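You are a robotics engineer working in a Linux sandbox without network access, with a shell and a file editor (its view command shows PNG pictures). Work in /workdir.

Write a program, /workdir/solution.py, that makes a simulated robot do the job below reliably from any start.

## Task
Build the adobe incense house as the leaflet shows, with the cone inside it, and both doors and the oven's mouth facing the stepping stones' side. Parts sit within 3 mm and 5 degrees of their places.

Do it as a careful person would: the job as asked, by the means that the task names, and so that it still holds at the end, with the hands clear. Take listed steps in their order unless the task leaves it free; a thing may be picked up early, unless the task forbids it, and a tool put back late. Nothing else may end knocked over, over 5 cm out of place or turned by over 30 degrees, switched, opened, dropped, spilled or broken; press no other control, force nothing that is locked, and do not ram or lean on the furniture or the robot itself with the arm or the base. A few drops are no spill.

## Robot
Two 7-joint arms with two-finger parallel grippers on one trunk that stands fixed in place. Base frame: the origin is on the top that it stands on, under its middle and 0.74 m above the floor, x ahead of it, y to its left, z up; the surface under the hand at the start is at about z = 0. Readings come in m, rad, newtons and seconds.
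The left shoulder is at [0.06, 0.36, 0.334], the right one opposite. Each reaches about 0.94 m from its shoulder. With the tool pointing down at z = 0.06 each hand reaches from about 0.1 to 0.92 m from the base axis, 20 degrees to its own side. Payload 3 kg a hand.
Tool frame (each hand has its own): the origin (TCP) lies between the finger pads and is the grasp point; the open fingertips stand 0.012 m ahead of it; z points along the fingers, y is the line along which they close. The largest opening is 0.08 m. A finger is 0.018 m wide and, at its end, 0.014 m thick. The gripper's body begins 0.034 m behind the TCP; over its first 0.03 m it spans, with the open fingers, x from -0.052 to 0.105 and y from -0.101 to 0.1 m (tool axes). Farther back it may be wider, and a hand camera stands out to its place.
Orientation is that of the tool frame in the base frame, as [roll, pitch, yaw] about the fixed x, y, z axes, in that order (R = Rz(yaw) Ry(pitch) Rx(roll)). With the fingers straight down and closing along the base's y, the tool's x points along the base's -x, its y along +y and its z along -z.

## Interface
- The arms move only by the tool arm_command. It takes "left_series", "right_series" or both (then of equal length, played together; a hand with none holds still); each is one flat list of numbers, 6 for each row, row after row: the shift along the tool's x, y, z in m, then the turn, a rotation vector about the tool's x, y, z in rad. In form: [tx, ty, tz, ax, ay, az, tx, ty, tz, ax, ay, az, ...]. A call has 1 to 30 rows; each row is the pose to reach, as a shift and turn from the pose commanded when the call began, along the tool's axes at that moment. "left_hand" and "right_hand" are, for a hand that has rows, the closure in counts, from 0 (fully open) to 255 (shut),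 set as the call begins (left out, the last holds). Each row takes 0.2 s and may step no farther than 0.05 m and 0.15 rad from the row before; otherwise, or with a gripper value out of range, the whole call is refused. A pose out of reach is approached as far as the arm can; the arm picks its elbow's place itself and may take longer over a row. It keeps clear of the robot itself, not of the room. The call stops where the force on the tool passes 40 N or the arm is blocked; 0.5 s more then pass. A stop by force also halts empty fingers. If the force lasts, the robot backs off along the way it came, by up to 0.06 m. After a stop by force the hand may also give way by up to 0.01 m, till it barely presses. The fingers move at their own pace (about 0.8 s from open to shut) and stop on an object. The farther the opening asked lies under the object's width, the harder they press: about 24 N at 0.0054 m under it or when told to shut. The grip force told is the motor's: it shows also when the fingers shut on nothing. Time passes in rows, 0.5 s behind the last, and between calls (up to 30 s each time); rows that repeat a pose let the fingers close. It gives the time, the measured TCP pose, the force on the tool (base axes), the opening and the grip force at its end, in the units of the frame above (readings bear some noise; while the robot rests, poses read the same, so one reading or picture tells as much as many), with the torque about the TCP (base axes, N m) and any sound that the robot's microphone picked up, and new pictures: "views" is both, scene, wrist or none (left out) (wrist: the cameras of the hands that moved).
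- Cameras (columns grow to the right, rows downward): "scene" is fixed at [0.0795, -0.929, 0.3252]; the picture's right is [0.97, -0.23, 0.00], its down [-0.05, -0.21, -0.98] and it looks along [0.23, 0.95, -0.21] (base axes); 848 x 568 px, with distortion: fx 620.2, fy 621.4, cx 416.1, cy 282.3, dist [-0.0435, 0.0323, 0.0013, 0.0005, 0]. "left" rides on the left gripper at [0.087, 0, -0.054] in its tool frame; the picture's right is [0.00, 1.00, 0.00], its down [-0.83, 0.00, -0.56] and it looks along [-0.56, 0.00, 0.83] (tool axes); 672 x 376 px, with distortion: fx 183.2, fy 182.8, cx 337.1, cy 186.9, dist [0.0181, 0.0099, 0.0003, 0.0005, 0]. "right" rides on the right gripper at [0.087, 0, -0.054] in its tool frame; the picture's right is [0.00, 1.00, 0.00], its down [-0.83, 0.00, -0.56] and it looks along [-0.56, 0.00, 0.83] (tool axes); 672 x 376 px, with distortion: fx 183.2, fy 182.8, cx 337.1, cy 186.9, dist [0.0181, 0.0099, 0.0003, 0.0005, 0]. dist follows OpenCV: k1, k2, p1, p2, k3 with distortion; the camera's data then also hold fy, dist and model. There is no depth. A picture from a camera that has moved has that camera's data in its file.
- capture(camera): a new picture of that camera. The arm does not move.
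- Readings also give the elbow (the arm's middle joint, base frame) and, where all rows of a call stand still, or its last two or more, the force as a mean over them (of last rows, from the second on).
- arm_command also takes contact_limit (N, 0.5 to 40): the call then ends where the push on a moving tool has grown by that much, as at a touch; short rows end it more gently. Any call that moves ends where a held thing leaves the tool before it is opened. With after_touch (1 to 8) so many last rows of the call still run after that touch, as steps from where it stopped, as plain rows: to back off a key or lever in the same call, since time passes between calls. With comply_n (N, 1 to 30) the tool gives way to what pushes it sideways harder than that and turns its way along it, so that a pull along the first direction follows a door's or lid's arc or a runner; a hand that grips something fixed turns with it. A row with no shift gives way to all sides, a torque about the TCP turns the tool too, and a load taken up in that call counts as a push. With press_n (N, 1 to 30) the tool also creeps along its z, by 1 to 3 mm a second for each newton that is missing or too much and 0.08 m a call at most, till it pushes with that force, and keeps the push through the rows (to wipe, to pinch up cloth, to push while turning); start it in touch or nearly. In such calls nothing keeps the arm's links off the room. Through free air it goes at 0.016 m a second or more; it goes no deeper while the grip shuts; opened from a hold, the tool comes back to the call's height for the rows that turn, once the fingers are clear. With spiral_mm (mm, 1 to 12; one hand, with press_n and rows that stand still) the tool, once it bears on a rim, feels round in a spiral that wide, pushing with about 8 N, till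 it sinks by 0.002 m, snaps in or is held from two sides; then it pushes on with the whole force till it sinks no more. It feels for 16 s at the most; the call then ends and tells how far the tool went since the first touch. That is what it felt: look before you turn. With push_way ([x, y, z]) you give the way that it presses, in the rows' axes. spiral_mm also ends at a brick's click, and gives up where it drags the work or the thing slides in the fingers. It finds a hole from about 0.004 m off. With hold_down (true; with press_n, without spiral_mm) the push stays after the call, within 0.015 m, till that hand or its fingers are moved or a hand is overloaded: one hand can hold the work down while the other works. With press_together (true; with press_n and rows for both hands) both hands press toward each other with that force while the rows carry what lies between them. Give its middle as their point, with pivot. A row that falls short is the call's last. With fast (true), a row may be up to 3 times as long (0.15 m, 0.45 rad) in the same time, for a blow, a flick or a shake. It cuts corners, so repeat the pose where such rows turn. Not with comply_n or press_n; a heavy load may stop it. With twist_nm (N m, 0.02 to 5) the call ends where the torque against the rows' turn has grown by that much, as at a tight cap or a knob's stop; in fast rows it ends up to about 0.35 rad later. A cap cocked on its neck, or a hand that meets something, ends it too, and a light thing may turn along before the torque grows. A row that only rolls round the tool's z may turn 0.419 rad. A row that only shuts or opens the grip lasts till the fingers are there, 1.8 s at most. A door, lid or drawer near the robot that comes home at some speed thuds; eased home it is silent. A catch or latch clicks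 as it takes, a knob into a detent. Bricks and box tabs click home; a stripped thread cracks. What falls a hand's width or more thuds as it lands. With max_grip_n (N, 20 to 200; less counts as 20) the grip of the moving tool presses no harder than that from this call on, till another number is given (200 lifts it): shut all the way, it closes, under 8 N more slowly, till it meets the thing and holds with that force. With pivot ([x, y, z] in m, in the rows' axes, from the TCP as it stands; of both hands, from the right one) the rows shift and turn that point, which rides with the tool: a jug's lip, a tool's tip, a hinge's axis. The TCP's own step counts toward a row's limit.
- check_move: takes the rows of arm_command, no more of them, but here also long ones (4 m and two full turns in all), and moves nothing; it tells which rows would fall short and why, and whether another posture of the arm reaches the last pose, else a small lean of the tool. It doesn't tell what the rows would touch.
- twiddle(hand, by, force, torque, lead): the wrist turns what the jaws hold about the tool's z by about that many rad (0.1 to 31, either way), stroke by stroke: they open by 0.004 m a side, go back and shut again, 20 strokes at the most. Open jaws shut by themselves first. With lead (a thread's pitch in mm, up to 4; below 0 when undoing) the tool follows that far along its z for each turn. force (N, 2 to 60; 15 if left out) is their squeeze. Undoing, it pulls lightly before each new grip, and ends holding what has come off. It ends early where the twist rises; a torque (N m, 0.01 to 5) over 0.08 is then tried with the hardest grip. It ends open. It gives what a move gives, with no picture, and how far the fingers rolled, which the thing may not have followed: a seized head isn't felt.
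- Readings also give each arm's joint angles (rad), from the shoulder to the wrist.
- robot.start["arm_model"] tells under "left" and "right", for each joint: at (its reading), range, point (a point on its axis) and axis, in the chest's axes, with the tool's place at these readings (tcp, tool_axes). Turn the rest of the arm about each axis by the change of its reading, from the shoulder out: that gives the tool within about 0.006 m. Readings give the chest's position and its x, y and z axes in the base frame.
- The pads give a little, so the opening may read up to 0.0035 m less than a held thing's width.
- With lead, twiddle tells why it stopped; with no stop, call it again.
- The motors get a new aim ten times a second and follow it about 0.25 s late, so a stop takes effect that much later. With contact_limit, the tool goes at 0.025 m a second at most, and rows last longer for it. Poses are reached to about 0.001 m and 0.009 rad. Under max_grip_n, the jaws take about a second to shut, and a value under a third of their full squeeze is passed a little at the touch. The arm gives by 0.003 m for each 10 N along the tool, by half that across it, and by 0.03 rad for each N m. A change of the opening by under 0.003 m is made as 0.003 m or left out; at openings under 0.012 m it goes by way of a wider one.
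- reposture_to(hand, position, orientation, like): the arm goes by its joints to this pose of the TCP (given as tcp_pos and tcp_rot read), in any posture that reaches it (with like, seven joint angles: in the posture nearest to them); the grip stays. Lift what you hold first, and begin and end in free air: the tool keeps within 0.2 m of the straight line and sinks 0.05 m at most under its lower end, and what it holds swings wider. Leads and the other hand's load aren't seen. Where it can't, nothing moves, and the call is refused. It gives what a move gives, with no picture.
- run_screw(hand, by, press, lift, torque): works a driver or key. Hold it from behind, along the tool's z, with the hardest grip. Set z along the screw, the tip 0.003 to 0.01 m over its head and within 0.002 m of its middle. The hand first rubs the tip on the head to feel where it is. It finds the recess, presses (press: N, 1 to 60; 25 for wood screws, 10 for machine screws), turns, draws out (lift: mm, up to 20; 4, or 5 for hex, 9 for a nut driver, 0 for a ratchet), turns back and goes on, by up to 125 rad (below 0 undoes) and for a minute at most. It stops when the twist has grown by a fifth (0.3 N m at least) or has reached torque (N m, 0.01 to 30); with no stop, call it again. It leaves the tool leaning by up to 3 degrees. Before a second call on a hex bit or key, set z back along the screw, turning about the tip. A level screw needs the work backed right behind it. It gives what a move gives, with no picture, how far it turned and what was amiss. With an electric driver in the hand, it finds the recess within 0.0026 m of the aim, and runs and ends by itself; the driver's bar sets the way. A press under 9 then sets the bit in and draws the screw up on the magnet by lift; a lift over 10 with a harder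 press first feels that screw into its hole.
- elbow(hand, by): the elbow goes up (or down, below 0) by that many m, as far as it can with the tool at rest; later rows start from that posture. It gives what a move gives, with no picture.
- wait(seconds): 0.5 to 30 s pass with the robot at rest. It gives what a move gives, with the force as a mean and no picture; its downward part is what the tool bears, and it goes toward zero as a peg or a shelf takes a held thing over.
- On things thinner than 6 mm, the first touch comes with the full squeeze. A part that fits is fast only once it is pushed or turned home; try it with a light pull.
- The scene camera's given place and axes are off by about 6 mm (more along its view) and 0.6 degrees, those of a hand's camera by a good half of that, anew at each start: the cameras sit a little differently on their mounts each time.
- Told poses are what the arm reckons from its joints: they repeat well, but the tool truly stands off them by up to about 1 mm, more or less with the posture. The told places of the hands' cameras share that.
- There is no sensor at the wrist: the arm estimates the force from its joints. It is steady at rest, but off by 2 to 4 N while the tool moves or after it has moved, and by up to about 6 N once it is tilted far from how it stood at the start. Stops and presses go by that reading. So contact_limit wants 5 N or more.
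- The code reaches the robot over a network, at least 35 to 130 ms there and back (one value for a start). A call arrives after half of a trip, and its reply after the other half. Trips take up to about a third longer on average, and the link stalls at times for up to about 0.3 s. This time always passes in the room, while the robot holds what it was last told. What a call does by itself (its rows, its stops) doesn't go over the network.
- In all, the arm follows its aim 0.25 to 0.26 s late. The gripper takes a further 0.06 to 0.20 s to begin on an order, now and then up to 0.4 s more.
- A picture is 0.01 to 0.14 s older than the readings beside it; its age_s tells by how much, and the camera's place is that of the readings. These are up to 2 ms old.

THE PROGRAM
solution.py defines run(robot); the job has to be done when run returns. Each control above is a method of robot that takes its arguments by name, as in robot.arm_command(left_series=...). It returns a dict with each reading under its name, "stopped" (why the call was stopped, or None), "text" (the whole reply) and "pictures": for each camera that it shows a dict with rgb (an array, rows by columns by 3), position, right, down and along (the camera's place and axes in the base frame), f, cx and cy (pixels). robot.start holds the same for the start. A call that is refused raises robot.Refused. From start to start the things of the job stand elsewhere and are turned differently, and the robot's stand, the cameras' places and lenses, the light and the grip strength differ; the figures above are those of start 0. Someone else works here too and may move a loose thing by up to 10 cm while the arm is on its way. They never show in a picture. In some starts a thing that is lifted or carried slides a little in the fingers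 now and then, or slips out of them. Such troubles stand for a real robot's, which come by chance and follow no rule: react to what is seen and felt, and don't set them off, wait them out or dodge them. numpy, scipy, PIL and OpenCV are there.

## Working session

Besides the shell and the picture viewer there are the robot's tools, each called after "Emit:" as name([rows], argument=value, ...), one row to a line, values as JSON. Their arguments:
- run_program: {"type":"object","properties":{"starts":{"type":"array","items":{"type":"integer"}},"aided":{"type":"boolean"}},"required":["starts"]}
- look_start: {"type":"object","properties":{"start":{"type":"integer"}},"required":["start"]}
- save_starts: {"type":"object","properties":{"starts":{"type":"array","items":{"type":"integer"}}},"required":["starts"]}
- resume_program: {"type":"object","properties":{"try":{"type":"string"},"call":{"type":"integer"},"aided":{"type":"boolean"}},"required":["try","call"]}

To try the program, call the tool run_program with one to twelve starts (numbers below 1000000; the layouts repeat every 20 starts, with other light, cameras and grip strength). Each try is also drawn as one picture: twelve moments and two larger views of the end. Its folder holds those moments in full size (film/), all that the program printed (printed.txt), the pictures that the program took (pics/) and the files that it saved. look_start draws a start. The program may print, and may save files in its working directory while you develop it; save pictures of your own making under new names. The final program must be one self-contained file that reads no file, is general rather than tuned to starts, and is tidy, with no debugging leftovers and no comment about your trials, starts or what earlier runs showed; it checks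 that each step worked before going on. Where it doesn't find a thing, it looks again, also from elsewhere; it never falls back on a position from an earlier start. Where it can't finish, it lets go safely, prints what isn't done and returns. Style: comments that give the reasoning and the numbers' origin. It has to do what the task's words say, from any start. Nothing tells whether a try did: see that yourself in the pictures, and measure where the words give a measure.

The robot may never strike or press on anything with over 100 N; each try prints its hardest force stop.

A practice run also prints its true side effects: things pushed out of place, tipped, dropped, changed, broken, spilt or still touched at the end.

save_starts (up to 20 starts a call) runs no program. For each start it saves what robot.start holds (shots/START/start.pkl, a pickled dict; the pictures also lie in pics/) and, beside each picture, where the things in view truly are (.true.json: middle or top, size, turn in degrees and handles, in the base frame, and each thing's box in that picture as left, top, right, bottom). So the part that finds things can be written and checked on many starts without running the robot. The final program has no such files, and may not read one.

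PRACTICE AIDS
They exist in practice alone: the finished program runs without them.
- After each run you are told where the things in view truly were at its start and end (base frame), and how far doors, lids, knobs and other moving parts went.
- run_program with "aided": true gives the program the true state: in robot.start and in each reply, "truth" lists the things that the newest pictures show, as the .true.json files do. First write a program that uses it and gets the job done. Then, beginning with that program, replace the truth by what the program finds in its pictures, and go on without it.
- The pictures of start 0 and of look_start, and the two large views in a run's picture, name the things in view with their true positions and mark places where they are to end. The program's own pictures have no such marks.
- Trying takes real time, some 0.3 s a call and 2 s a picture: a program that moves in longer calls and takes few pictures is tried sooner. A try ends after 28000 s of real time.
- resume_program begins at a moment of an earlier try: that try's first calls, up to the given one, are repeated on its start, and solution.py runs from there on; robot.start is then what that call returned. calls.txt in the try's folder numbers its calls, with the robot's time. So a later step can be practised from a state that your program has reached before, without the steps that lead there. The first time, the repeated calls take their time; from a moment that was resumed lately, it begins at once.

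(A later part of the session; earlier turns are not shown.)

```bash
cd /workdir && cat src/c_shapes.py src/d_view.py
```

```text
# ----------------------------------------------------------------------------
# The kit. Sizes (mm) are measured on the parts. Each part's frame has its origin under
# its middle and its axes as they lie in the finished house: x along the plinth toward
# the oven's end, -y toward the stepping stones.
# ----------------------------------------------------------------------------

HOUSE_AT, OVEN_AT, CACTUS_AT = (-36, 14), (66, -30), (68, 34)
STONES = [(-60.5, -37), (-52, -49), (-35, -55.7), (-17, -54.7), (1.5, -51.7), (19.5, -53.7)]
BLOCK_AT, SPIGOT_AT = (-18, 0), (27, 4)


def rod(start, end, radius, colour):
    ball = np.vstack([circle(0, 0, radius * np.sin(a), radius * np.cos(a), 12) for a in np.linspace(-1.3, 1.3, 6)])
    return Piece(np.vstack([ball + start, ball + end]), colour)


def teal_panel(xs, zs, y):
    """A painted door or window, standing 1 mm out of a front face."""
    rim = [(xs[a], y - 1, zs[b]) for a, b in ((0, 0), (1, 0), (1, 1), (0, 1), (0, 0))]
    return block(xs, (y - 1, y + 1), zs, "teal"), Mark(rim, (0, -1, 0), "adobe")


def make_plinth():
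    x, y = HOUSE_AT
    rims = [rectangle(x, y - 33, 14, 71.6, 11.6), rectangle(x, y + 33, 14, 51.6, 11.6),
            rectangle(x - 51, y, 14, 11.6, 31.6), rectangle(x + 51, y, 14, 11.6, 31.6),
            circle(x, y, 14, 16.8), circle(*OVEN_AT, 14, 21.8), circle(*CACTUS_AT, 14, 13.8)]
    stones = [turned([(6, 13), (6, 14.3)], "tile", *at, sides=12) for at in STONES]
    return Shape([block((-105, 105), (-68, 68), (0, 14), "sand", 2)] + stones,
                 [Mark(rim, Z, "sand") for rim in rims])


def back_opening(xs, zs):
    return Mark([(xs[a], 5, zs[b]) for a, b in ((0, 0), (0, 1), (1, 1), (1, 0), (0, 0))], Y, "adobe")


def make_long_wall(half_tab, panels=(), openings=()):
    """A wall on a 6 mm tab, with three notches for the beams."""
    pieces = [block((-56, 56), (-5, 5), (6, 47), "adobe", 1.8), block((-half_tab, half_tab), (-5, 5), (0, 12), "adobe", 0.5)]
    pieces += [block(xs, (-5, 5), (36, 66.7), "adobe", 1.8) for xs in ((-56, -31.8), (-20.5, -5.7), (5.7, 20.5), (31.8, 56))]
    return Shape(pieces + [piece for piece, _ in panels], [rim for _, rim in panels] + list(openings))


def make_room():
    panels = [teal_panel((-13.3, -2.5), (1.5, 20.5), -18), teal_panel((5, 13.7), (11.5, 19.7), -18)]
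    return Shape([block((-21, 21), (-18, 18), (0, 32.5), "adobe", 1.7)] + [piece for piece, _ in panels],
                 [rim for _, rim in panels] + [Mark(rectangle(0, 0, 0, 19.4, 19.4)[::-1], -Z, "adobe")])


def make_oven():
    def radius(z):
        return 20.9 * np.sqrt(1 - (np.maximum(z - 17, 0) / 23.1) ** 2)

    heights = np.r_[0, 17 + 23.1 * np.sin(np.linspace(0, 1.5, 9))]
    arch = np.linspace(0, np.pi, 13)
    x, z = np.r_[7.3, 7.3 * np.cos(arch), -7.3], np.r_[10, 17.5 + 7.3 * np.sin(arch), 10]
    rim = np.c_[x, -np.sqrt(radius(z) ** 2 - x ** 2), z]
    # From above the lit sill shows through the foot of the mouth; only the top is always black.
    dark = Piece([(a, -radius(c) * depth, c) for a, c in ((-6, 18), (6, 18), (-3.5, 23.5), (3.5, 23.5))
                  for depth in (0.85, 1.005)], "soot")
    return Shape([turned(list(zip(radius(heights), heights)), "cream"), dark], [Mark(rim, unit(rim * (1, 1, 0)), "cream")])


def make_cactus():
    pieces = [turned([(12.2, 0), (12.9, 1), (12.9, 20.4)], "tile"), rod((0, 0, 15), (0, 0, 62.3), 6.5, "green")]
    for x, elbow, top in ((12.8, 43.3, 55.4), (-12.8, 36.3, 48.2)):
        pieces += [rod((0, 0, elbow), (x, 0, elbow), 3.7, "green"), rod((x, 0, elbow), (x, 0, top), 3.7, "green")]
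    return Shape(pieces)


SHAPES = {
    "plinth": make_plinth(),
    "holder": Shape([turned([(15.1, 0), (16.1, 1), (16.1, 14.8), (15.1, 15.8)], "blue")],
                    [Mark(circle(0, 0, 15.8, 8.4), Z, "blue")]),
    "cone": Shape([turned([(7.3, 0), (7.3, 17.3), (1.3, 32)], "char")]),
    "door wall": make_long_wall(35, [teal_panel((-33, -10.5), (8.5, 42), -5), teal_panel((14.5, 34), (20.5, 39.7), -5)],
                                [back_opening((-30, -13.5), (11.5, 39)), back_opening((17.5, 31), (23.5, 36.7))]),
    "plain wall": make_long_wall(25),
    "short wall": Shape([block((-27, 27), (-5, 5), (6, 66.7), "adobe", 1.8), block((-15, 15), (-5, 5), (0, 12), "adobe", 0.5)]),
    "beam": Shape([block((-52, 52), (-5, 5), (0, 10), "timber", (1.2, 2.6, 2.6))]),
    "roof": Shape([block((-45, 45), (-27, 27), (0, 6.6), "tile", 1.8), block((-27, -9), (-9, 9), (3, 20.6), "tile", 1.2),
                   turned([(6, 3), (6, 14.7), (5, 15.7)], "tile", *SPIGOT_AT)],
                  [Mark(circle(*SPIGOT_AT, 15.7, 3), Z, "tile"), Mark(circle(*SPIGOT_AT, 0, 3)[::-1], -Z, "tile")]),
    "room": make_room(),
    "chimney": Shape([turned([(9.8, 0), (10.5, 1), (11.1, 12.2), (9.7, 19.8)], "cream"),
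                      turned([(9.7, 19.8), (10.2, 23), (10.7, 26)], "cream")],
                     [Mark(circle(0, 0, 26, 6.8), Z, "cream"), Mark(circle(0, 0, 0, 6.8)[::-1], -Z, "cream")]),
    "oven": make_oven(),
    "cactus": make_cactus(),
    # What the walls and the beams dry on.
    "rack": Shape([block((-69.7, 69.7), (-64, 64), (0, 15.3), "sand", 0.8)]),
    "board": Shape([block((-42, 42), (-55, 55), (0, 6), "sand", 0.5)]
                   + [block((x - 5, x + 5), (-55, 55), (0, 14), "sand", 0.5) for x in (-30, 30)]),
    # The tall things near the kit: leaflets on their stands, and a neighbouring kit's steel tube.
    "leaflet": Shape([Piece([(x, y, z) for y in (-210, 210) for x, z in ((0, 0), (135, 265), (193, 0))], "cream")]),
    "barrel": Shape([turned([(25.5, 0), (25.5, 16), (18, 21)], "steel", sides=16),
                     turned([(18, 0), (18, 100)], "steel", sides=16),
                     turned([(14, 90), (14, 100.05)], "bore", sides=16)],
                    [Mark(circle(0, 0, 100, 14.5), Z, "steel")]),
}

ROUND = ("holder", "cone", "chimney", "barrel")
# Seen from where the hand holds them, the outlines of these tell nothing of their heading.
SEEM_ROUND = ROUND + ("oven", "cactus")

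# The hand in the tool frame: the data sheet's outline, divided up as the cameras show it.
FINGER = Shape([block((-9.3, 9.3), (0, 14.3), (-8, 12), "hand"),
                Piece([(x, y, z) for x in (-10.5, 10.5) for y, z in ((6, -8), (15, -8), (27, -34), (14, -34))], "hand"),
                block((-10.5, 10.5), (0, 27), (-36, -27), "hand")])
PALM = Shape([block((-31, 31), (-101, 101), (-105, -34), "hand", 6)])
FITTINGS = Shape([block((-52, -25), (-22, 22), (-90, -42), "hand"), block((72, 110), (-16, 16), (-88, -48), "hand"),
                  block((25, 80), (-12, 12), (-110, -62), "hand"),
                  turned([(50, -105), (62, -130), (62, -300)], "hand", sides=12)])
# Three corners of a finger's dark pad, as the hand's own camera sees them.
PAD_CORNERS = np.array([(8.8, 9.3, 8.7), (8.8, 9.4, -5.4), (-8.8, 8.4, -6.25)])

SHOULDER = {hand: np.array([0.06, 0.36 * side]) for hand, side in SIDE.items()}
ARM_FOOT = Shape([turned([(74, 0), (70, 60), (58, 140)], "robot", sides=16), turned([(60, 0), (62, 400)], "robot", sides=16),
                  Piece([(x, y * s, z) for s in (-1, 1) for x, y, z in ((0, 74, 0), (-130, 95, 0), (-130, 50, 90), (0, 55, 110))], "robot")])
MAST = Thing("robot", Shape([Piece(np.vstack([circle(0, 0, 0, 36, 12), circle(-90, 0, 400, 36, 12)]), "robot")]), np.eye(4))
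BODY = [MAST] + [Thing("robot", ARM_FOOT, flat_pose(*at)) for at in SHOULDER.values()]
# The controller keeps a hand about 30 mm off the arms' feet and shoulders.
ARM_SPACE = Shape([turned([(92, 0), (92, 160)], "robot", sides=24), turned([(92, 160), (118, 260), (118, 400)], "robot", sides=16)])
KEEP_OUT = [MAST] + [Thing("robot", ARM_SPACE, flat_pose(*at)) for at in SHOULDER.values()]


def hand_things(tool, opening):
    """The palm and the two fingers."""
    return [Thing("hand", PALM, tool), Thing("hand", FINGER, tool @ flat_pose(0, opening / 2)),
            Thing("hand", FINGER, tool @ flat_pose(0, -opening / 2, np.pi))]


def make(kind, at):
    return Thing(kind, SHAPES[kind], at)


# ----------------------------------------------------------------------------
# Pictures, and fitting shapes to their edges
# ----------------------------------------------------------------------------

TONE_AXES = np.array([[1, 0, -1], [-0.5, 1, -0.5], [1 / 3, 1 / 3, 1 / 3]], np.float32)
# The range of warmth, greenness and brightness that each material shows, in light and shade.
COLOURS = {
    "table": ((-0.15, 0.06), (-0.05, 0.05), (-0.9, 0.5)),
    "shaded table": ((-0.2, 0.2), (-0.06, 0.06), (-1.2, 0.5)),
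    "cream": ((0.055, 0.26), (-0.04, 0.06), (-0.8, 2.0)),
    "sand": ((0.24, 0.57), (0.012, 0.12), (-0.7, 1.2)),
    "adobe": ((0.54, 1.15), (0.005, 0.13), (-1.3, 0.5)),
    "tile": ((0.72, 1.45), (-0.17, -0.022), (-1.5, 0.3)),
    "timber": ((0.32, 1.0), (-0.06, 0.055), (-1.6, -0.2)),
    "char": ((0.1, 0.85), (-0.18, 0.03), (-3.5, -0.62)),
    "soot": ((-0.5, 1.0), (-0.4, 0.3), (-4.0, -1.0)),
    "bore": ((-0.1, 0.2), (-0.08, 0.1), (-3.5, -0.22)),
    "blue": ((-2.2, -0.4), (-0.25, 0.13), (-2.2, 0.4)),
    "teal": ((-2.0, -0.05), (0.14, 0.9), (-1.8, 0.3)),
    "green": ((-0.1, 0.55), (0.18, 1.2), (-1.8, 0.3)),
}


def membership(colour, tones):
    """How well tones fit a material: 1 well inside its ranges, a half on their borders."""
    share = 1.0
    for axis, (bounds, softness) in enumerate(zip(COLOURS[colour], (0.025, 0.025, 0.15))):
        for bound, sign in zip(bounds, (1, -1)):
            share = share * np.clip(0.5 + sign * (tones[..., axis] - bound) / (softness + 0.15 * abs(bound)), 0, 1)
    return share


def tool_pose(reply, hand):
    return pose(reply[hand + "_tcp_pos"], Rotation.from_euler("xyz", reply[hand + "_tcp_rot"]).as_rotvec())


class Mount:
    """Where a hand camera sits on its tool: as told at the start, and a correction to that.

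    Camera poses are reckoned from the tool's reading, so that what is seen and what is
    commanded share one and the same error of the arm."""

    def __init__(self, start, hand):
        picture = start["pictures"][hand]
        axes = np.c_[picture["right"], picture["down"], picture["along"]]
        self.told = inverse(tool_pose(start, hand)) @ pose(picture["position"], Rotation.from_matrix(axes).as_rotvec())
        self.error = np.eye(4)


class View:
    def __init__(self, reply, hand, mount):
        picture = reply["pictures"][hand]
        self.hand, self.mount = hand, mount
        self.rgb = picture["rgb"]
        self.focal = np.array([picture["f"], picture.get("fy", picture["f"])])
        self.middle = np.array([picture["cx"], picture["cy"]])
        self.distortion = np.array(picture.get("dist", np.zeros(5)), float)
        self.tool = tool_pose(reply, hand)
        self.opening = reply[hand + "_grip_width"]
        self.tones = self.measure_tones()

    def measure_tones(self):
        """Warmth, greenness and brightness of each pixel, as logarithms against the table's grey.

        This takes out the camera's colour cast and exposure. The table is the coolest
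        large surface in the room."""
        smooth = cv2.GaussianBlur(self.rgb.astype(np.float32), (0, 0), 0.8)
        pixels = np.mgrid[4:smooth.shape[1]:8, 4:smooth.shape[0]:8].reshape(2, -1).T
        rays = self.rays(pixels)
        spots = self.eye + rays * (self.eye[2] / np.maximum(-rays[:, 2:], 1e-3))
        chosen = (spots[:, 0] > -0.1) & (spots[:, 0] < 0.7) & (np.abs(spots[:, 1]) < 0.6)
        chosen &= cast(BODY + hand_things(self.tool, self.opening), self.eye, rays)[1] < 0
        colours = smooth[pixels[:, 1], pixels[:, 0]][chosen if chosen.sum() > 50 else slice(None)] + 1
        warmth = np.log(colours[:, 0] / colours[:, 2])
        grey = np.median(colours[warmth > -0.5] if (warmth > -0.5).any() else colours, axis=0)
        centre = np.percentile(np.maximum(warmth, -0.3), 12)
        for _ in range(3):
            near = np.abs(warmth - centre) < 0.035
            if near.any():
                centre, grey = np.median(warmth[near]), np.median(colours[near], axis=0)
        self.grey = grey
        return np.log(smooth / grey + 0.05).astype(np.float32) @ TONE_AXES.T

    @property
    def camera(self):
        return self.tool @ self.mount.told @ self.mount.error

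    @property
    def eye(self):
        return self.camera[:3, 3]

    def project(self, points):
        """Pixels of base-frame points; far outside the picture for those behind the camera."""
        local = apply(inverse(self.camera), points)
        flat = np.clip(local[..., :2] / np.maximum(local[..., 2:], 1e-4), -4, 4)
        flat[local[..., 2] < 0.005] = 4
        x, y = flat[..., 0], flat[..., 1]
        k1, k2, p1, p2, k3 = self.distortion
        r2 = np.minimum(x * x + y * y, 5.0)
        radial = 1 + r2 * (k1 + r2 * (k2 + r2 * k3))
        bent = np.stack([x * radial + 2 * p1 * x * y + p2 * (r2 + 2 * x * x),
                         y * radial + p1 * (r2 + 2 * y * y) + 2 * p2 * x * y], -1)
        return bent * self.focal + self.middle

    def rays(self, pixels):
        flat = (np.asarray(pixels, float).reshape(-1, 1, 2) - self.middle) / self.focal
        flat = cv2.undistortPoints(flat, np.eye(3), self.distortion).reshape(-1, 2)
        return unit(np.c_[flat, np.ones(len(flat))]) @ self.camera[:3, :3].T

    def inside(self, pixels, margin=0):
        size = np.array(self.rgb.shape[1::-1])
        return ((pixels >= margin) & (pixels <= size - 1 - margin)).all(-1)


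def sample(image, pixels):
    """Bilinear values of an image at an array of pixels, zero outside it."""
    flat = pixels.reshape(-1, 2).astype(np.float32)
    count = len(flat)
    flat = np.resize(flat, (count // 1024 + 1, 1024, 2))
    values = cv2.remap(image, flat, None, cv2.INTER_LINEAR).reshape(-1, *image.shape[2:])
    return values[:count].reshape(pixels.shape[:-1] + image.shape[2:])


def visible_outline(view, thing, others, spacing=3.0):
    """Points about `spacing` pixels apart on those edges of a thing that the view shows.

    Gives the points, a direction along the edge and one away from the material (all in the
    thing's frame) and the material's colour."""
    eye = apply(inverse(thing.at), view.eye)
    pixel = 1 / view.focal[0]
    found = []
    for number, item in enumerate(thing.shape.pieces + thing.shape.marks):
        start, end, outward = item.outline(eye)
        if not len(start):
            continue
        middle = (start + end) / 2 - eye
        length = np.linalg.norm(np.cross(end - start, unit(middle)), axis=1) / np.linalg.norm(middle, axis=1)
        total = np.r_[0, np.cumsum(length / pixel)]
        stations = np.arange(spacing / 2, total[-1], spacing)
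        edge = np.searchsorted(total, stations) - 1
        share = (stations - total[edge]) / (total[edge + 1] - total[edge])
        found.append((start[edge] + share[:, None] * (end - start)[edge], unit(end - start)[edge], outward[edge],
                      np.full(len(edge), item.colour, object), np.full(len(edge), isinstance(item, Mark)),
                      np.full(len(edge), number)))
    if not found:
        return [np.zeros((0, 3))] * 3 + [np.zeros(0, object), np.zeros(0, bool), np.zeros(0, int)]
    found = [np.concatenate(column) for column in zip(*found)]
    found = [column[view.inside(view.project(apply(thing.at, found[0])), 4)] for column in found]
    points, _, outward, _, is_mark, _ = found
    distance = np.linalg.norm(points - eye, axis=1)
    scene = [thing] + others + BODY + hand_things(view.tool, view.opening)
    keep = np.ones(len(points), bool)
    for offset in (-2.0, 1.0, 3.0):
        rays = unit(apply(thing.at, points + outward * (offset * pixel * distance)[:, None]) - view.eye)
        depth, index, _ = cast(scene, view.eye, rays)
        if offset < 0:
            keep &= (index == 0) & (~is_mark | (depth > distance - 5 * MM))
        else:
            # Beside an outline there has to be background, not more of the same thing.
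            keep &= np.where(index == 0, is_mark | (depth > distance + 15 * MM), depth > distance - 2 * MM)
    return [column[keep] for column in found]


# Brightness, and two colour differences that count 2.5 times as much: shadows change
# brightness alone, the edge of a part nearly always changes colour too.
EDGE_AXES = np.array([[1 / 3, 1 / 3, 1 / 3], [1.25, -1.25, 0], [0.625, 0.625, -1.25]], np.float32)


def measure_edges(view, thing, outline, reach):
    """Look across each outline point, `reach` pixels either way, for the likeliest edge."""
    points, along, outward, colours, is_mark, _ = outline
    pixels = view.project(apply(thing.at, points))
    tangent = unit(view.project(apply(thing.at, points + along * 1e-4)) - pixels)
    normal = tangent[:, ::-1] * (1, -1)
    normal *= np.sign((normal * (view.project(apply(thing.at, points + outward * 1e-4)) - pixels)).sum(1))[:, None]
    steps = np.arange(-reach - 3, reach + 3.1, 0.5)
    line = pixels[:, None] + normal[:, None] * steps[:, None]
    image = view.rgb.astype(np.float32)
    profile = sum(sample(image, line + tangent[:, None] * side) for side in (-1, 0, 1)) / 3
    change = (profile[:, 4:] - profile[:, :-4]) @ EDGE_AXES.T
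    steps, line = steps[2:-2], line[:, 2:-2]
    slope = np.linalg.norm(change, axis=2)
    strength = slope / (ndimage.uniform_filter1d(profile.mean(2), 9, axis=1)[:, 2:-2] + 30)
    score = np.minimum(strength, 0.25) * np.exp(-0.5 * (steps / reach) ** 2)
    score *= view.inside(line, 2) & (strength > 0.04) & (np.abs(steps) <= reach)
    score *= (slope >= np.roll(slope, 1, 1)) & (slope > np.roll(slope, -1, 1))
    score[is_mark] *= change[is_mark, :, 0] + 0.3 * change[is_mark, :, 1] < 0
    for colour in set(colours) & set(COLOURS):
        own = colours == colour
        score[own] *= 0.25 + membership(colour, sample(view.tones, line[own] - 2 * normal[own, None]))
    score[colours == "pad"] *= change[colours == "pad", :, 0] > 12
    best = np.clip(score.argmax(1), 1, len(steps) - 2)
    rows = np.arange(len(best))
    before, peak, after = (slope[rows, best + k] for k in (-1, 0, 1))
    offset = steps[best] + 0.25 * (after - before) / np.maximum(2 * peak - before - after, 1e-6)
    weight = np.minimum(strength[rows, best] / 0.15, 1) * (score[rows, best] > 0)
    return normal, pixels + normal * np.where(weight > 0, offset, 0)[:, None], weight


class Freedom:
    """Things that may move together, about the axes of a frame, by about the given spreads."""

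    def __init__(self, things, frame, shifts, turns):
        self.things, self.frame = list(things), frame.copy()
        self.spread = np.r_[shifts, turns].astype(float) + 1e-7
        self.total = np.zeros(6)

    def move(self, step):
        change = self.frame @ pose(step[:3], step[3:]) @ inverse(self.frame)
        self.frame = change @ self.frame
        for thing in self.things:
            thing.at = change @ thing.at
        self.total += step


def pad_outline(view):
    """Points on the four clean edges of each dark finger pad, in the tool frame."""
    tip, heel, far_heel = PAD_CORNERS * MM + (0, view.opening / 2, 0)
    inward = np.array([0, -6 * MM, 0])
    edges = [(tip + inward, tip, (0, 0, 1)), (tip, heel, (0, 1, 0)),
             (heel, far_heel, (0, 1, 0)), (far_heel, far_heel + inward, (0, 0, -1))]
    columns = [], [], []
    for (start, end, outward), side in itertools.product(np.array(edges), (1, -1)):
        for share in np.linspace(0.2, 0.8, 8):
            for column, value in zip(columns, (start + share * (end - start), unit(end - start), outward)):
                column.append(value * (1, side, 1))
    count = len(columns[0])
    return [np.array(column) for column in columns] + [np.full(count, "pad", object), np.zeros(count, bool), np.zeros(count, int)]


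def fit(views, freedoms, others=(), reaches=(8, 4, 2.5, 2), mount_spread=None):
    """Move the things till their outlines lie on the pictures' edges (robust Gauss-Newton).

    With mount_spread the camera's mount is solved for too, tied to the tool by the finger pads.
    Each freedom is left with `seen` (outline points in view), `support` (the share of them
    that lie on an edge) and `sigma` (how well each of its axes is fixed)."""
    things = [thing for freedom in freedoms for thing in freedom.things]
    calibrating = mount_spread is not None
    spread = np.concatenate([f.spread for f in freedoms] + [mount_spread] * calibrating)
    total = np.concatenate([f.total for f in freedoms] + [np.zeros(6)] * calibrating)
    for reach in reaches:
        batches = []
        for view in views:
            outlines = [(number, thing, visible_outline(view, thing, [t for t in things + list(others) if t is not thing]))
                        for number, freedom in enumerate(freedoms) for thing in freedom.things]
            if calibrating:
                outlines.append((None, Thing("pads", None, view.tool), pad_outline(view)))
            batches += [(view, number, thing, outline[0], *measure_edges(view, thing, outline, reach))
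                        for number, thing, outline in outlines if len(outline[0])]
        for softness in (1.0, 0.5, 0.3, 0.3):
            normal_matrix, pull = np.diag(spread ** -2.0), -total / spread ** 2
            tally = np.zeros((len(freedoms), 2))
            for view, number, thing, points, normal, target, weight in batches:
                world, camera = apply(thing.at, points), view.camera
                miss = ((target - view.project(world)) * normal).sum(1)
                local = apply(inverse(camera), world)
                scaled = normal * view.focal / local[:, 2:]
                gradient = np.c_[scaled, -(scaled * local[:, :2]).sum(1) / local[:, 2]]
                rows = np.zeros((len(points), len(spread) // 6, 6))
                if number is not None:
                    frame = freedoms[number].frame
                    own = gradient @ camera[:3, :3].T @ frame[:3, :3]
                    rows[:, number] = np.c_[own, np.cross(apply(inverse(frame), world), own)]
                    tally[number] += len(points), ((weight > 0) & (np.abs(miss) < 1.3)).sum()
                if calibrating:
                    rows[:, -1] = -np.c_[gradient, np.cross(local, gradient)]
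                rows = rows.reshape(len(points), -1)
                # Neighbouring points err together, so each counts as good to one pixel only.
                trust = weight / (1 + (miss / max(reach * softness, 0.6)) ** 2) ** 2
                # Blur and glare make a whole outline look up to 0.6 pixels fatter or thinner, which
                # must not be taken for a change of distance.
                lever, inertia = rows.T @ trust, trust.sum() + 0.6 ** -2
                normal_matrix += (rows.T * trust) @ rows - np.outer(lever, lever) / inertia
                pull += rows.T @ (trust * miss) - lever * (trust @ miss) / inertia
            step = np.linalg.solve(normal_matrix, pull)
            total += step
            for freedom, own_step in zip(freedoms, step.reshape(-1, 6)):
                freedom.move(own_step)
            if calibrating:
                views[0].mount.error = views[0].mount.error @ pose(step[-6:-3], step[-3:])
    sigmas = np.sqrt(np.diag(np.linalg.inv(normal_matrix))).reshape(-1, 6)
    for freedom, (seen, matched), sigma in zip(freedoms, tally, sigmas):
        freedom.seen, freedom.support, freedom.sigma = seen, matched / max(seen, 1), sigma
```

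```bash
cd /workdir && cat src/e_find.py src/f_arm.py
```

```text
# ----------------------------------------------------------------------------
# Finding things
# ----------------------------------------------------------------------------

# A patch is there if this share of it has its colour: the doors are thin teal frames.
PATCH_SHARE = {"teal": 0.04, "soot": 0.15}


class Overview:
    """A view redrawn without distortion, so that a level plane maps to it by a homography."""

    def __init__(self, view):
        self.view = view
        self.lens = np.array([[view.focal[0], 0, view.middle[0]], [0, view.focal[1], view.middle[1]], [0, 0, 1]])
        self.size = view.rgb.shape[1::-1]
        self.tones = cv2.undistort(view.tones, self.lens, view.distortion)
        self.filled = cv2.undistort(np.ones(view.rgb.shape[:2], np.float32), self.lens, view.distortion) > 0.99
        self.covers = {}

    def cover(self, things):
        """A picture of the height at which each sight line meets one of these things."""
        view, (width, height) = self.view, self.size
        pixels = np.mgrid[:height // 4, :width // 4][::-1].reshape(2, -1).T * 4 + 1.5
        rays = unit(np.c_[(pixels - view.middle) / view.focal, np.ones(len(pixels))]) @ view.camera[:3, :3].T
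        depth = np.full(len(rays), np.inf)
        for thing in things + BODY + hand_things(view.tool, view.opening):
            key = id(thing.shape), thing.at.tobytes()
            if key not in self.covers:
                self.covers[key] = cast([thing], view.eye, rays)[0].astype(np.float32)
            depth = np.minimum(depth, self.covers[key])
        heights = np.where(np.isfinite(depth), view.eye[2] + rays[:, 2] * np.minimum(depth, 9), -1)
        heights = ndimage.maximum_filter(np.where(rays[:, 2] < -0.1, heights, 1).reshape(height // 4, width // 4), 3)
        return np.where(self.filled, cv2.resize(heights, self.size, interpolation=cv2.INTER_NEAREST), 1).astype(np.float32)

    def level(self, image, xs, ys, z, outside):
        """What the image shows at the cells of a level grid."""
        grid = np.array([[xs[1] - xs[0], 0, xs[0]], [0, ys[1] - ys[0], ys[0]], [0, 0, z], [0, 0, 1]])
        homography = self.lens @ inverse(self.view.camera)[:3] @ grid
        return cv2.warpPerspective(image, homography, (len(xs), len(ys)), None,
                                   cv2.INTER_LINEAR | cv2.WARP_INVERSE_MAP, borderValue=outside)


def level_weights(overviews, covers, xs, ys, z):
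    """How much each view counts at the cells of a level grid: the nearer the more, and nothing where it is blocked."""
    weights = []
    for overview, cover in zip(overviews, covers):
        eye, along = overview.view.eye, overview.view.camera[:3, 2]
        dx, dy, dz = np.float32(xs - eye[0])[None], np.float32(ys - eye[1])[:, None], z - eye[2]
        clear = (overview.level(cover, xs, ys, z, 1) < z) & (dx * along[0] + dy * along[1] + dz * along[2] > 0.01)
        weights.append(clear * 0.3 ** 2 / np.maximum(dx ** 2 + dy ** 2 + dz ** 2, 0.15 ** 2))
    return np.float32(weights)


def level_scores(overviews, weights, maps, xs, ys, z):
    """How well each cell suits the inside of a thing whose colour the maps show, and the air beside it.

    A point inside a thing has its colour from every side; a point just beside it has
    another colour from at least one side."""
    shares = np.array([overview.level(image, xs, ys, z, 0) for overview, image in zip(overviews, maps)])
    inside = (shares * weights).sum(0) / (weights.sum(0) + 0.15 * np.sqrt(len(overviews)))
    return np.float32([inside, np.where(weights.any(0), 1 - np.where(weights > 0, shares, 1).min(0), 0.7)])


def section(things, z, half, cell):
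    """The colours of some things where a level plane cuts them, on a square grid of cells."""
    axis = np.arange(-half, half + 1) * cell
    points = np.stack(np.broadcast_arrays(axis[None], axis[:, None], z), -1)
    colours = np.full(points.shape[:2], "", "U8")
    for thing in things:
        own = apply(inverse(thing.at), points)
        for piece in thing.shape.pieces:
            near = ((own >= piece.points.min(0)) & (own <= piece.points.max(0))).all(-1)
            near[near] = (own[near] @ piece.planes[:, :3].T + piece.planes[:, 3]).max(1) < 0
            colours[near] = piece.colour
    return colours


def propose(overviews, things, others, area, turns, count=3):
    """The likeliest places (score, pose) in an area (x0, x1, y0, y1) for a rigid group of things.

    Four level sections through the group are scored at every place and turn."""
    points = np.vstack([thing.points for thing in things])
    radius = np.linalg.norm(points[:, :2], axis=1).max()
    cell = 3 * MM if radius < 80 * MM else 5 * MM
    half = int((radius + 10 * MM) / cell) + 1
    xs, ys = (np.arange(low - half * cell, high + half * cell, cell) for low, high in (area[:2], area[2:]))
    covers = [overview.cover(others) for overview in overviews]
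    size = [fft.next_fast_len(len(axis), True) for axis in (ys, xs)]
    maps, layers = {}, []
    for z in points[:, 2].min() + np.ptp(points[:, 2]) * np.array([0.18, 0.3, 0.65, 0.95]):
        weights = level_weights(overviews, covers, xs, ys, z)
        # The section is cut three times finer than the grid, so that thin things keep their weight.
        colours = section(things, z, 3 * half + 1, cell / 3)
        for colour in sorted(set(np.unique(colours)) & set(COLOURS)):
            if colour not in maps:
                maps[colour] = [np.float32(membership(colour, overview.tones)) for overview in overviews]
            scores = level_scores(overviews, weights, maps[colour], xs, ys, z)
            away = ndimage.distance_transform_edt(colours != colour) * cell / 3
            masks = [cv2.blur(np.float32(mask), (3, 3)) for mask in (away == 0, (away > 2 * MM) & (away < 9 * MM))]
            share = (away == 0).sum() / np.isin(colours, list(COLOURS)).sum()
            layers.append((min(1, 0.15 + share), fft.rfft2(scores, size), masks))
    best = np.zeros((len(ys) - 2 * half, len(xs) - 2 * half))
    best_turn = np.zeros_like(best)
    for turn in turns:
        matrix = cv2.getRotationMatrix2D((3 * half + 1.0,) * 2, -turn / DEG, 1)
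        total = 0
        for weight, spectra, masks in layers:
            kernels = np.array([cv2.warpAffine(mask, matrix, mask.shape)[1::3, 1::3] for mask in masks])
            kernels /= kernels.sum((1, 2), keepdims=True) + 1e-6
            means = fft.irfft2(spectra * fft.rfft2(kernels, size).conj(), size)
            total = total + weight * np.log(means[:, :best.shape[0], :best.shape[1]].prod(0) + 0.1)
        total = np.exp(total / sum(layer[0] for layer in layers)) - 0.1
        best_turn[total > best] = turn
        best = np.maximum(best, total)
    found = []
    for _ in range(count):
        row, column = np.unravel_index(best.argmax(), best.shape)
        found.append((best[row, column], flat_pose(xs[column + half], ys[row + half], best_turn[row, column])))
        cv2.circle(best, (int(column), int(row)), min(half, int(50 * MM / cell)), 0, -1)
    return found


def colour_match(views, things, others):
    """For each colour of the things: how many pixels should show it, and the share that do."""
    tally = {}
    for view in views:
        pixels = view.project(np.vstack([thing.points for thing in things]))
        low, high = np.maximum(pixels.min(0), 1), np.minimum(pixels.max(0), np.array(view.rgb.shape[1::-1]) - 2)
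        if (high - low).min() < 2:
            continue
        step = max(1.0, np.sqrt(np.prod(high - low) / 2500))
        pixels = np.mgrid[low[0]:high[0]:step, low[1]:high[1]:step].reshape(2, -1).T
        _, index, colours = cast(things + others + BODY + hand_things(view.tool, view.opening), view.eye, view.rays(pixels))
        own = (index >= 0) & (index < len(things))
        for colour in set(colours[own]) & set(COLOURS):
            shares = membership(colour, sample(view.tones, pixels[own & (colours == colour)]))
            tally[colour] = tally.get(colour, 0) + np.array([len(shares), shares.sum()]) * step ** 2
    return {colour: (area, matched / area) for colour, (area, matched) in tally.items()}


def nearest_views(views, things, others, count):
    """The views that show the most of the things' outlines."""
    centre = np.mean([thing.centre for thing in things], axis=0)
    views = [view for view in views if view.inside(view.project(centre), -60)]
    shown = [sum(len(visible_outline(view, thing, others, 6)[0]) for thing in things) for view in views]
    return [views[number] for number in np.argsort(shown)[::-1][:count] if shown[number] > 2]


def settle(views, things, others, slack=5 * MM, reaches=(6, 4, 2.5, 2)):
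    """Fit a group that rests on something level; gives the share of its outline that is borne out."""
    freedom = Freedom(things, flat_pose(*things[0].centre[:2]), (slack, slack, 0.6 * MM), (0, 0, 8 * DEG))
    if views:
        fit(views, [freedom], others, reaches)
    return freedom.support if views and freedom.seen >= 12 else 0.0


def locate(overviews, things, others, area, turns, sketch=None, count=5):
    """The group at its best-supported place in the area, and that support.

    The true place has at least 70 % of its outline on edges; look-alikes stay well under that."""
    views = [overview.view for overview in overviews]
    best = None, 0.0
    proposals = propose(overviews, sketch or things, others, area, turns, count)
    for score, at in proposals:
        if score < max(0.2, 0.65 * proposals[0][0]) or best[1] > 0.75:
            break
        trial = [thing.moved(at @ thing.at) for thing in things]
        support = settle(nearest_views(views, trial, others, 5), trial, others)
        if support > best[1]:
            best = trial, support
    return best


def patch_evidence(views, thing, others):
    """A door's teal or the mouth's black counts for a pose where it shows, and against it where it is missing."""
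    return sum(area * (share - PATCH_SHARE[colour])
               for colour, (area, share) in colour_match(views, [thing], others).items() if colour in PATCH_SHARE)


def edge_evidence(views, thing, others):
    """Each point of the outline counts for a pose if it lies on an edge, and otherwise against it; rims count most."""
    total = 0.0
    for view in views:
        outline = visible_outline(view, thing, others, 1.5)
        if len(outline[0]):
            total += (measure_edges(view, thing, outline, 1.5)[2] - 0.4) @ np.where(outline[4], 1, 0.4)
    return total


def has_patch(thing):
    return any(piece.colour in PATCH_SHARE for piece in thing.shape.pieces)


def heading_margin(views, thing, others, ways):
    """Turn the thing to the best of so many headings that look alike; gives the lead of that one."""
    turns = np.arange(ways) * 2 * np.pi / ways
    evidence = patch_evidence if has_patch(thing) else edge_evidence
    scores = np.array([evidence(views, thing.moved(thing.at @ flat_pose(0, 0, turn)), others) for turn in turns])
    best = scores.argmax()
    thing.at = thing.at @ flat_pose(0, 0, turns[best])
    return scores[best] - scores[np.abs(wrap(turns - turns[best])) > 45 * DEG].max()


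def borne_out(views, thing, others):
    """How many points of the thing's outline the views show, and the share of them that lie on an edge."""
    freedom = Freedom([thing.moved(thing.at)], thing.at, (0, 0, 0), (0, 0, 0))
    fit(views, [freedom], others, (2.5,))
    return freedom.seen, freedom.support


CELL = 3 * MM
QUARTER_TURNS = Rotation.create_group("O")


def colour_volumes(overviews, part, others, point):
    """For a box of cells round a point: the level scores for a part's colours, the heights above what is
    known to be there, and the box's first corner."""
    xs, ys, zs = point[0] + np.arange(-50, 51) * CELL, point[1] + np.arange(-50, 51) * CELL, np.arange(-1, 45) * CELL
    covers = [overview.cover(others) for overview in overviews]
    colours = {piece.colour for piece in part.shape.pieces}
    maps = [np.float32(np.max([membership(colour, overview.tones) for colour in colours], 0)) for overview in overviews]
    # These views are so near that a single one would count as proof.
    inside, beside = np.transpose([level_scores(overviews, level_weights(overviews, covers, xs, ys, z) / 4, maps, xs, ys, z)
                                   for z in zs], (1, 3, 2, 0))
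    inside[..., 0], beside[..., 0] = -1, 0.7
    eye = np.r_[point[:2], 100]
    rays = unit(np.stack(np.broadcast_arrays(xs[:, None], ys, 0), -1).reshape(-1, 3) - eye)
    ground = np.maximum(eye[2] + rays[:, 2] * cast(others, eye, rays)[0], 0).reshape(len(xs), len(ys), 1)
    return inside, beside, zs - ground, np.array([xs[0], ys[0], zs[0]])


def rough_poses(part, inside, beside, heights, corner, level):
    """The three likeliest poses of a part, either lying level on one of its six sides or anyhow.

    A crowd of random poses climbs toward those in which the part's inside has its colour and the air beside it has not."""
    random, shape = np.random.default_rng(0), part.shape
    probes = random.uniform(shape.low - 9 * MM, shape.high + 9 * MM, (4000, 3))
    away = shape.distance(probes)
    probes = [probes[chosen][:100] - shape.centre for chosen in (away < 0, (away > 2 * MM) & (away < 8 * MM))]

    def score(centres, turns):
        body, air = (((turns.as_matrix() @ own.T + (centres - corner)[..., None]) / CELL).transpose(1, 0, 2) for own in probes)
        coloured, clear, height = (ndimage.map_coordinates(volume, cells, order=1, mode="nearest")
                                   for volume, cells in ((inside, body), (beside, air), (heights, body)))
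        # Views from above leave a part's height open, but it most likely lies on something that is known.
        floating = np.clip(height.min(1) / (12 * MM), 0.1, 1)
        return np.maximum(coloured.mean(1), 0) ** 1.5 * clear.mean(1) * (1 - 0.4 * floating)

    cells = np.indices(inside.shape).reshape(3, -1).T * CELL
    chances = np.maximum(inside, 0).ravel() ** 4 * np.exp(-np.linalg.norm(cells - (0.15, 0.15, 0), axis=1) / 0.05)
    centres = corner + random.choice(cells, 2400, p=chances / chances.sum())
    axes = Z if level else np.ones(3)
    turns = Rotation.from_rotvec(random.normal(0, 4, centres.shape) * axes) * QUARTER_TURNS[random.integers(24, size=len(centres))]
    scores = score(centres, turns)
    for step in np.geomspace(1, 0.05, 70):
        trial = centres + random.normal(0, step * shape.radius / 5, centres.shape)
        trial_turns = Rotation.from_rotvec(random.normal(0, step * 0.4, centres.shape) * axes) * turns
        scores = np.c_[scores, score(trial, trial_turns)]
        better, kept = scores.argmax(1)[:, None] > 0, np.argsort(-scores.max(1))[:int(len(scores) * 0.965)]
        centres, scores = np.where(better, trial, centres)[kept], scores.max(1)[kept]
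        turns = Rotation.from_quat(np.where(better, trial_turns.as_quat(), turns.as_quat())[kept])
    found = []
    for centre, turn, own_score in zip(centres, turns.as_rotvec(), scores):
        trial = part.moved(pose(centre, turn) @ pose(-shape.centre))
        body = apply(trial.at, probes[0] + shape.centre)
        if own_score > max(0.5 * scores[0], 0.12) and all(np.mean(shape.distance(apply(inverse(other.at), body)) < 0) < 0.7
                                                          for other in found):
            found.append(trial)
            print(f"       rough {level} {own_score:.2f}", show(pose(centre, turn))) if len(found) < 4 and os.environ.get("V") else 0  # DEV
    return found[:3]


def look_alikes(thing):
    """The thing, turned about its middle in each way that leaves the box round it much the same."""
    size, middle, found = thing.shape.high - thing.shape.low, pose(thing.shape.centre), {}
    for turn in QUARTER_TURNS:
        axes = turn.as_matrix().round() + 0.0
        if np.abs(np.abs(axes) @ size - size).max() < 14 * MM:
            key = axes[:, 2] if thing.name in ROUND + ("oven",) else np.abs(axes[:, 0]) if thing.name == "beam" else axes
            found.setdefault(key.tobytes(), thing.moved(thing.at @ middle @ pose(turn=turn.as_rotvec()) @ inverse(middle)))
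    return list(found.values())


def recognise(overviews, part, others, point):
    """The evidence for a part's best pose near a point, any way up, that pose's support, and the part in that pose."""
    views = [overview.view for overview in overviews]

    def judged(trial, reaches):
        fit(views, [freedom := Freedom([trial], pose(trial.centre), [5 * MM] * 3, [10 * DEG] * 3)], others, reaches)
        # Where nothing tells one end from the other, upright is likeliest. The oven's mouth is left for later.
        evidence = edge_evidence(views, trial, others) + 8 * trial.at[2, 2]
        if has_patch(trial) and trial.name != "oven":
            evidence += patch_evidence(views, trial, others) / 4
        return evidence, freedom.support, trial

    volumes = colour_volumes(overviews, part, others, point)
    trials = rough_poses(part, *volumes, True) + rough_poses(part, *volumes, False) if volumes[0].max() > 0.4 else []
    if np.linalg.norm((part.centre - point)[:2]) < 0.15:
        trials.append(part.moved(part.at))
    results = [judged(trial, (8, 5, 3, 2)) for trial in trials] or [(0, 0, None)]
    for _ in range(2):
        best = max(results, key=lambda result: result[0])
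        if best[1] > 0.5:
            results += [judged(trial, (6, 4, 2.5, 2)) for trial in look_alikes(best[2])]
            print("     alikes", part.name, *[f"{e:.0f}/{s:.2f}/{tilt_of(t.at) / DEG:.0f}" for e, s, t in sorted(results, key=lambda result: -result[0])[:8]])  # DEV
        if max(result[0] for result in results) < best[0] + 20:
            break
    return max(results, key=lambda result: result[0])


# ----------------------------------------------------------------------------
# The arms
# ----------------------------------------------------------------------------

class Trouble(Exception):
    """A step did not go as planned; the message tells what was seen or felt."""


FINGERS_DOWN = np.diag([-1.0, 1.0, -1.0, 1.0])
FULL_OPENING = 0.08
RISE = np.array([0, 0, 1.0, 0, 0, 0])


def stance(x, y, z, heading=0.0, pitch=0.0, roll=0.0):
    """A pose of the tool. With no pitch or roll the fingers point straight down.

    The heading is the way the hand's camera looks, and counts whole turns of the wrist.
    Pitch swings the fingers that way, roll swings them along their closing line."""
    return np.array([x, y, z, heading, pitch, roll], float)


def tool_at(at):
    return pose(at[:3], Rotation.from_euler("ZYX", at[3:] * (1, -1, 1)).as_rotvec()) @ FINGERS_DOWN


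def stance_of(tool, near):
    """The stance of a tool pose, with the heading that lies nearest to `near`."""
    axes = tool @ FINGERS_DOWN
    heading = near + wrap(np.arctan2(axes[1, 0], axes[0, 0]) - near)
    return stance(*tool[:3, 3], heading, np.arcsin(np.clip(axes[2, 0], -1, 1)), np.arctan2(axes[2, 1], axes[2, 2]))


def fingers_of(at):
    """The way that the fingers point."""
    (sin_h, sin_p, sin_r), (cos_h, cos_p, cos_r) = np.sin(at[3:]), np.cos(at[3:])
    return np.array([sin_p * cos_r * cos_h - sin_r * sin_h, sin_p * cos_r * sin_h + sin_r * cos_h, -cos_p * cos_r])


def raised(at, height, along_fingers=False):
    """The stance brought up to a height: straight up, or back along the fingers."""
    way = fingers_of(at) if along_fingers else Z
    return at + max(height - at[2], 0) * stance(*way / way[2])


def likeness(stances, other):
    """1 for the same stance, falling to nothing over the distance in which an arm's reach can differ."""
    return np.exp(-(((stances - other) / (0.04, 0.04, 0.04, 0.45, 0.25, 0.25)) ** 2).sum(-1))


def steps_along(start, waypoints, step, turn, holds=0):
    """Stances along straight legs, no more than `step` and `turn` apart, repeated at corners and at the end."""
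    found = []
    for end, following in zip(waypoints, list(waypoints[1:]) + [waypoints[-1]]):
        change = end - start
        count = int(max(np.linalg.norm(change[:3]) / step, np.linalg.norm(change[3:]) / turn)) + 1
        found += [start + change * number / count for number in range(1, count + 1)]
        if unit(change[:3]) @ unit((following - end)[:3]) < 0.8:
            found += [end] * holds
        start = end
    return found


class Arm:
    """Every move is reckoned from the measured pose, which takes out the arm's steady error."""

    def __init__(self, robot, hand):
        self.robot, self.hand, self.side = robot, hand, SIDE[hand]
        self.reply = robot.start
        self.mount = Mount(robot.start, hand)
        # Out of the other arm's way, 80 mm above the leaflets, and turned to the middle of the headings in use.
        self.home = stance(0.44, 0.72 * self.side, 0.36, -70 * DEG * self.side)
        self.setbacks = []  # Stances at which something has gone wrong.

    @property
    def tool(self):
        return tool_pose(self.reply, self.hand)

    @property
    def opening(self):
        return self.reply[self.hand + "_grip_width"]

    @property
    def stance(self):
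        return self.stance_for(self.tool)

    def easiest_heading(self, point):
        """By the arm's model the wrist turns 164 degrees either way from here."""
        x, y = point[:2] - SHOULDER[self.hand]
        return np.arctan2(y, x) - self.side * 45 * DEG

    def stance_for(self, tool):
        return stance_of(tool, self.easiest_heading(tool[:2, 3] - 0.207 * tool[:2, 2]))

    def strain(self, at):
        """A rough cost of how near a stance lies to the ends of the joints' ranges; infinite beyond them."""
        # By the arm's model the last joint lies 0.207 m behind the fingers and 0.088 m beside the wrist,
        # which can be 0.21 to 0.72 m from the shoulder; a swivelled elbow gains a little more.
        fingers = fingers_of(at)
        slant = np.arccos(-fingers[2])
        joint = at[:3] - 0.207 * fingers
        twist = abs(at[3] - self.easiest_heading(joint))
        joint -= (*SHOULDER[self.hand], 0.334)
        outward = joint * (1, 1, 0)
        reach = np.linalg.norm(joint - 0.088 * unit(outward - fingers * (fingers @ outward)))
        if not 0.15 < reach < 0.7 or twist > 170 * DEG or slant > 62 * DEG:
            return np.inf
        return (max(0.28 - reach, 0) / 0.02 + max(reach - 0.55, 0) / 0.05 + max(twist - 125 * DEG, 0) / (12 * DEG)
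                + twist / (360 * DEG) + slant / (12 * DEG) + sum(2.5 * likeness(at, other) for other in self.setbacks))

    def series(self, stances):
        rows, turn = [], np.zeros(3)
        for at in stances:
            change = inverse(self.tool) @ tool_at(at)
            short = Rotation.from_matrix(change[:3, :3]).as_rotvec()
            # Past half a turn the rotation vector has to grow on, or the wrist would go round the other way.
            turn = min((short, short - 2 * np.pi * unit(short)), key=lambda option: np.linalg.norm(option - turn))
            rows += [*change[:3, 3], *turn]
        return {self.hand + "_series": [float(value) for value in rows]}

    def can_follow(self, waypoints):
        for step in (0.1, 0.15, 0.2, 0.3):
            rows = steps_along(self.stance, waypoints, step, 4 * step)
            if len(rows) <= 30:
                break
        try:
            reply = self.robot.check_move(**self.series(rows))
        except self.robot.Refused as refusal:
            print(f"The {self.hand} arm's way cannot be checked: {refusal}")
            return False
        if self.hand + " hand would fall short" in reply: show_check(self.hand, rows, reply)  # DEV
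        return self.hand + " hand would fall short" not in reply

    def play(self, rows, **options):
        """Run through the rows; gives the reason if the arm stopped on the way."""
        for first in range(0, len(rows), 24):
            part = rows[first:first + 24]
            self.reply = self.robot.arm_command(**self.series(part), **options)
            if self.reply["stopped"]:
                return self.reply["stopped"]
            miss = stance_of(self.tool, part[-1][3]) - part[-1]
            if np.linalg.norm(miss[:3]) > 7 * MM or np.linalg.norm(miss[3:]) > 0.035:
                print("short", show(part[-1]), show(self.stance), self.reply["text"][-330:])  # DEV
                self.setbacks.append(rows[-1])
                raise Trouble(f"the {self.hand} arm fell short of its aim")
        return None

    def go(self, *waypoints, step=0.04):
        """Through free air. The arm runs a row late, so corners are held for two more rows."""
        stopped = self.play(steps_along(self.stance, waypoints, step, 0.11, 2))
        if stopped:
            raise Trouble(f"the {self.hand} arm stopped: {stopped}")

    def trim(self, at):
        """Close in on a stance. The joints stick and slip, so half a millimetre is the best to hope for."""
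        for _ in range(3):
            miss = self.stance - at
            if np.linalg.norm(miss[:2]) < 0.5 * MM and abs(miss[2]) < 0.7 * MM and np.linalg.norm(miss[3:]) < 0.4 * DEG:
                break
            self.go(at)
        print("     trim", show(self.stance - at))  # DEV

    def feel(self, at, step):
        """Move with care, `step` to a row; tells whether the hand met something on the way."""
        # 7 N is just above the error of the arm's force reading.
        stopped = self.play(steps_along(self.stance, [at], step, 0.05, 1), contact_limit=7)
        print("     feel", show(self.stance - at), bool(stopped), self.reply[self.hand + "_wrist_force"], self.opening)  # DEV
        return bool(stopped)

    def grip(self, opening):
        closure = int(round(255 * (1 - opening / FULL_OPENING)))
        self.reply = self.robot.arm_command(**{self.hand + "_series": [0.0] * 6, self.hand + "_hand": closure})

    def look(self):
        self.reply = self.robot.wait(seconds=0.5)
        return View({**self.reply, "pictures": self.robot.capture(camera=self.hand)["pictures"]}, self.hand, self.mount)

    def settle_home(self):
        """Go to the home pose by the joints, which also puts a wandering elbow back in its place.

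        The shoulder is wound so that the elbow is upright once the arm has swung in to the work."""
        angles = Rotation.from_matrix(tool_at(self.home)[:3, :3]).as_euler("xyz")
        try:
            self.reply = self.robot.reposture_to(hand=self.hand, position=self.home[:3].tolist(), orientation=angles.tolist(),
                                                 like=[0.48, -0.25, -1.16, 2.1, -0.25, 1.16, -1.79])
        except self.robot.Refused as refusal:
            print(f"The {self.hand} arm keeps its posture: {refusal}")
        print("     posture", self.hand, self.reply[self.hand + "_joint angles"])  # DEV
```

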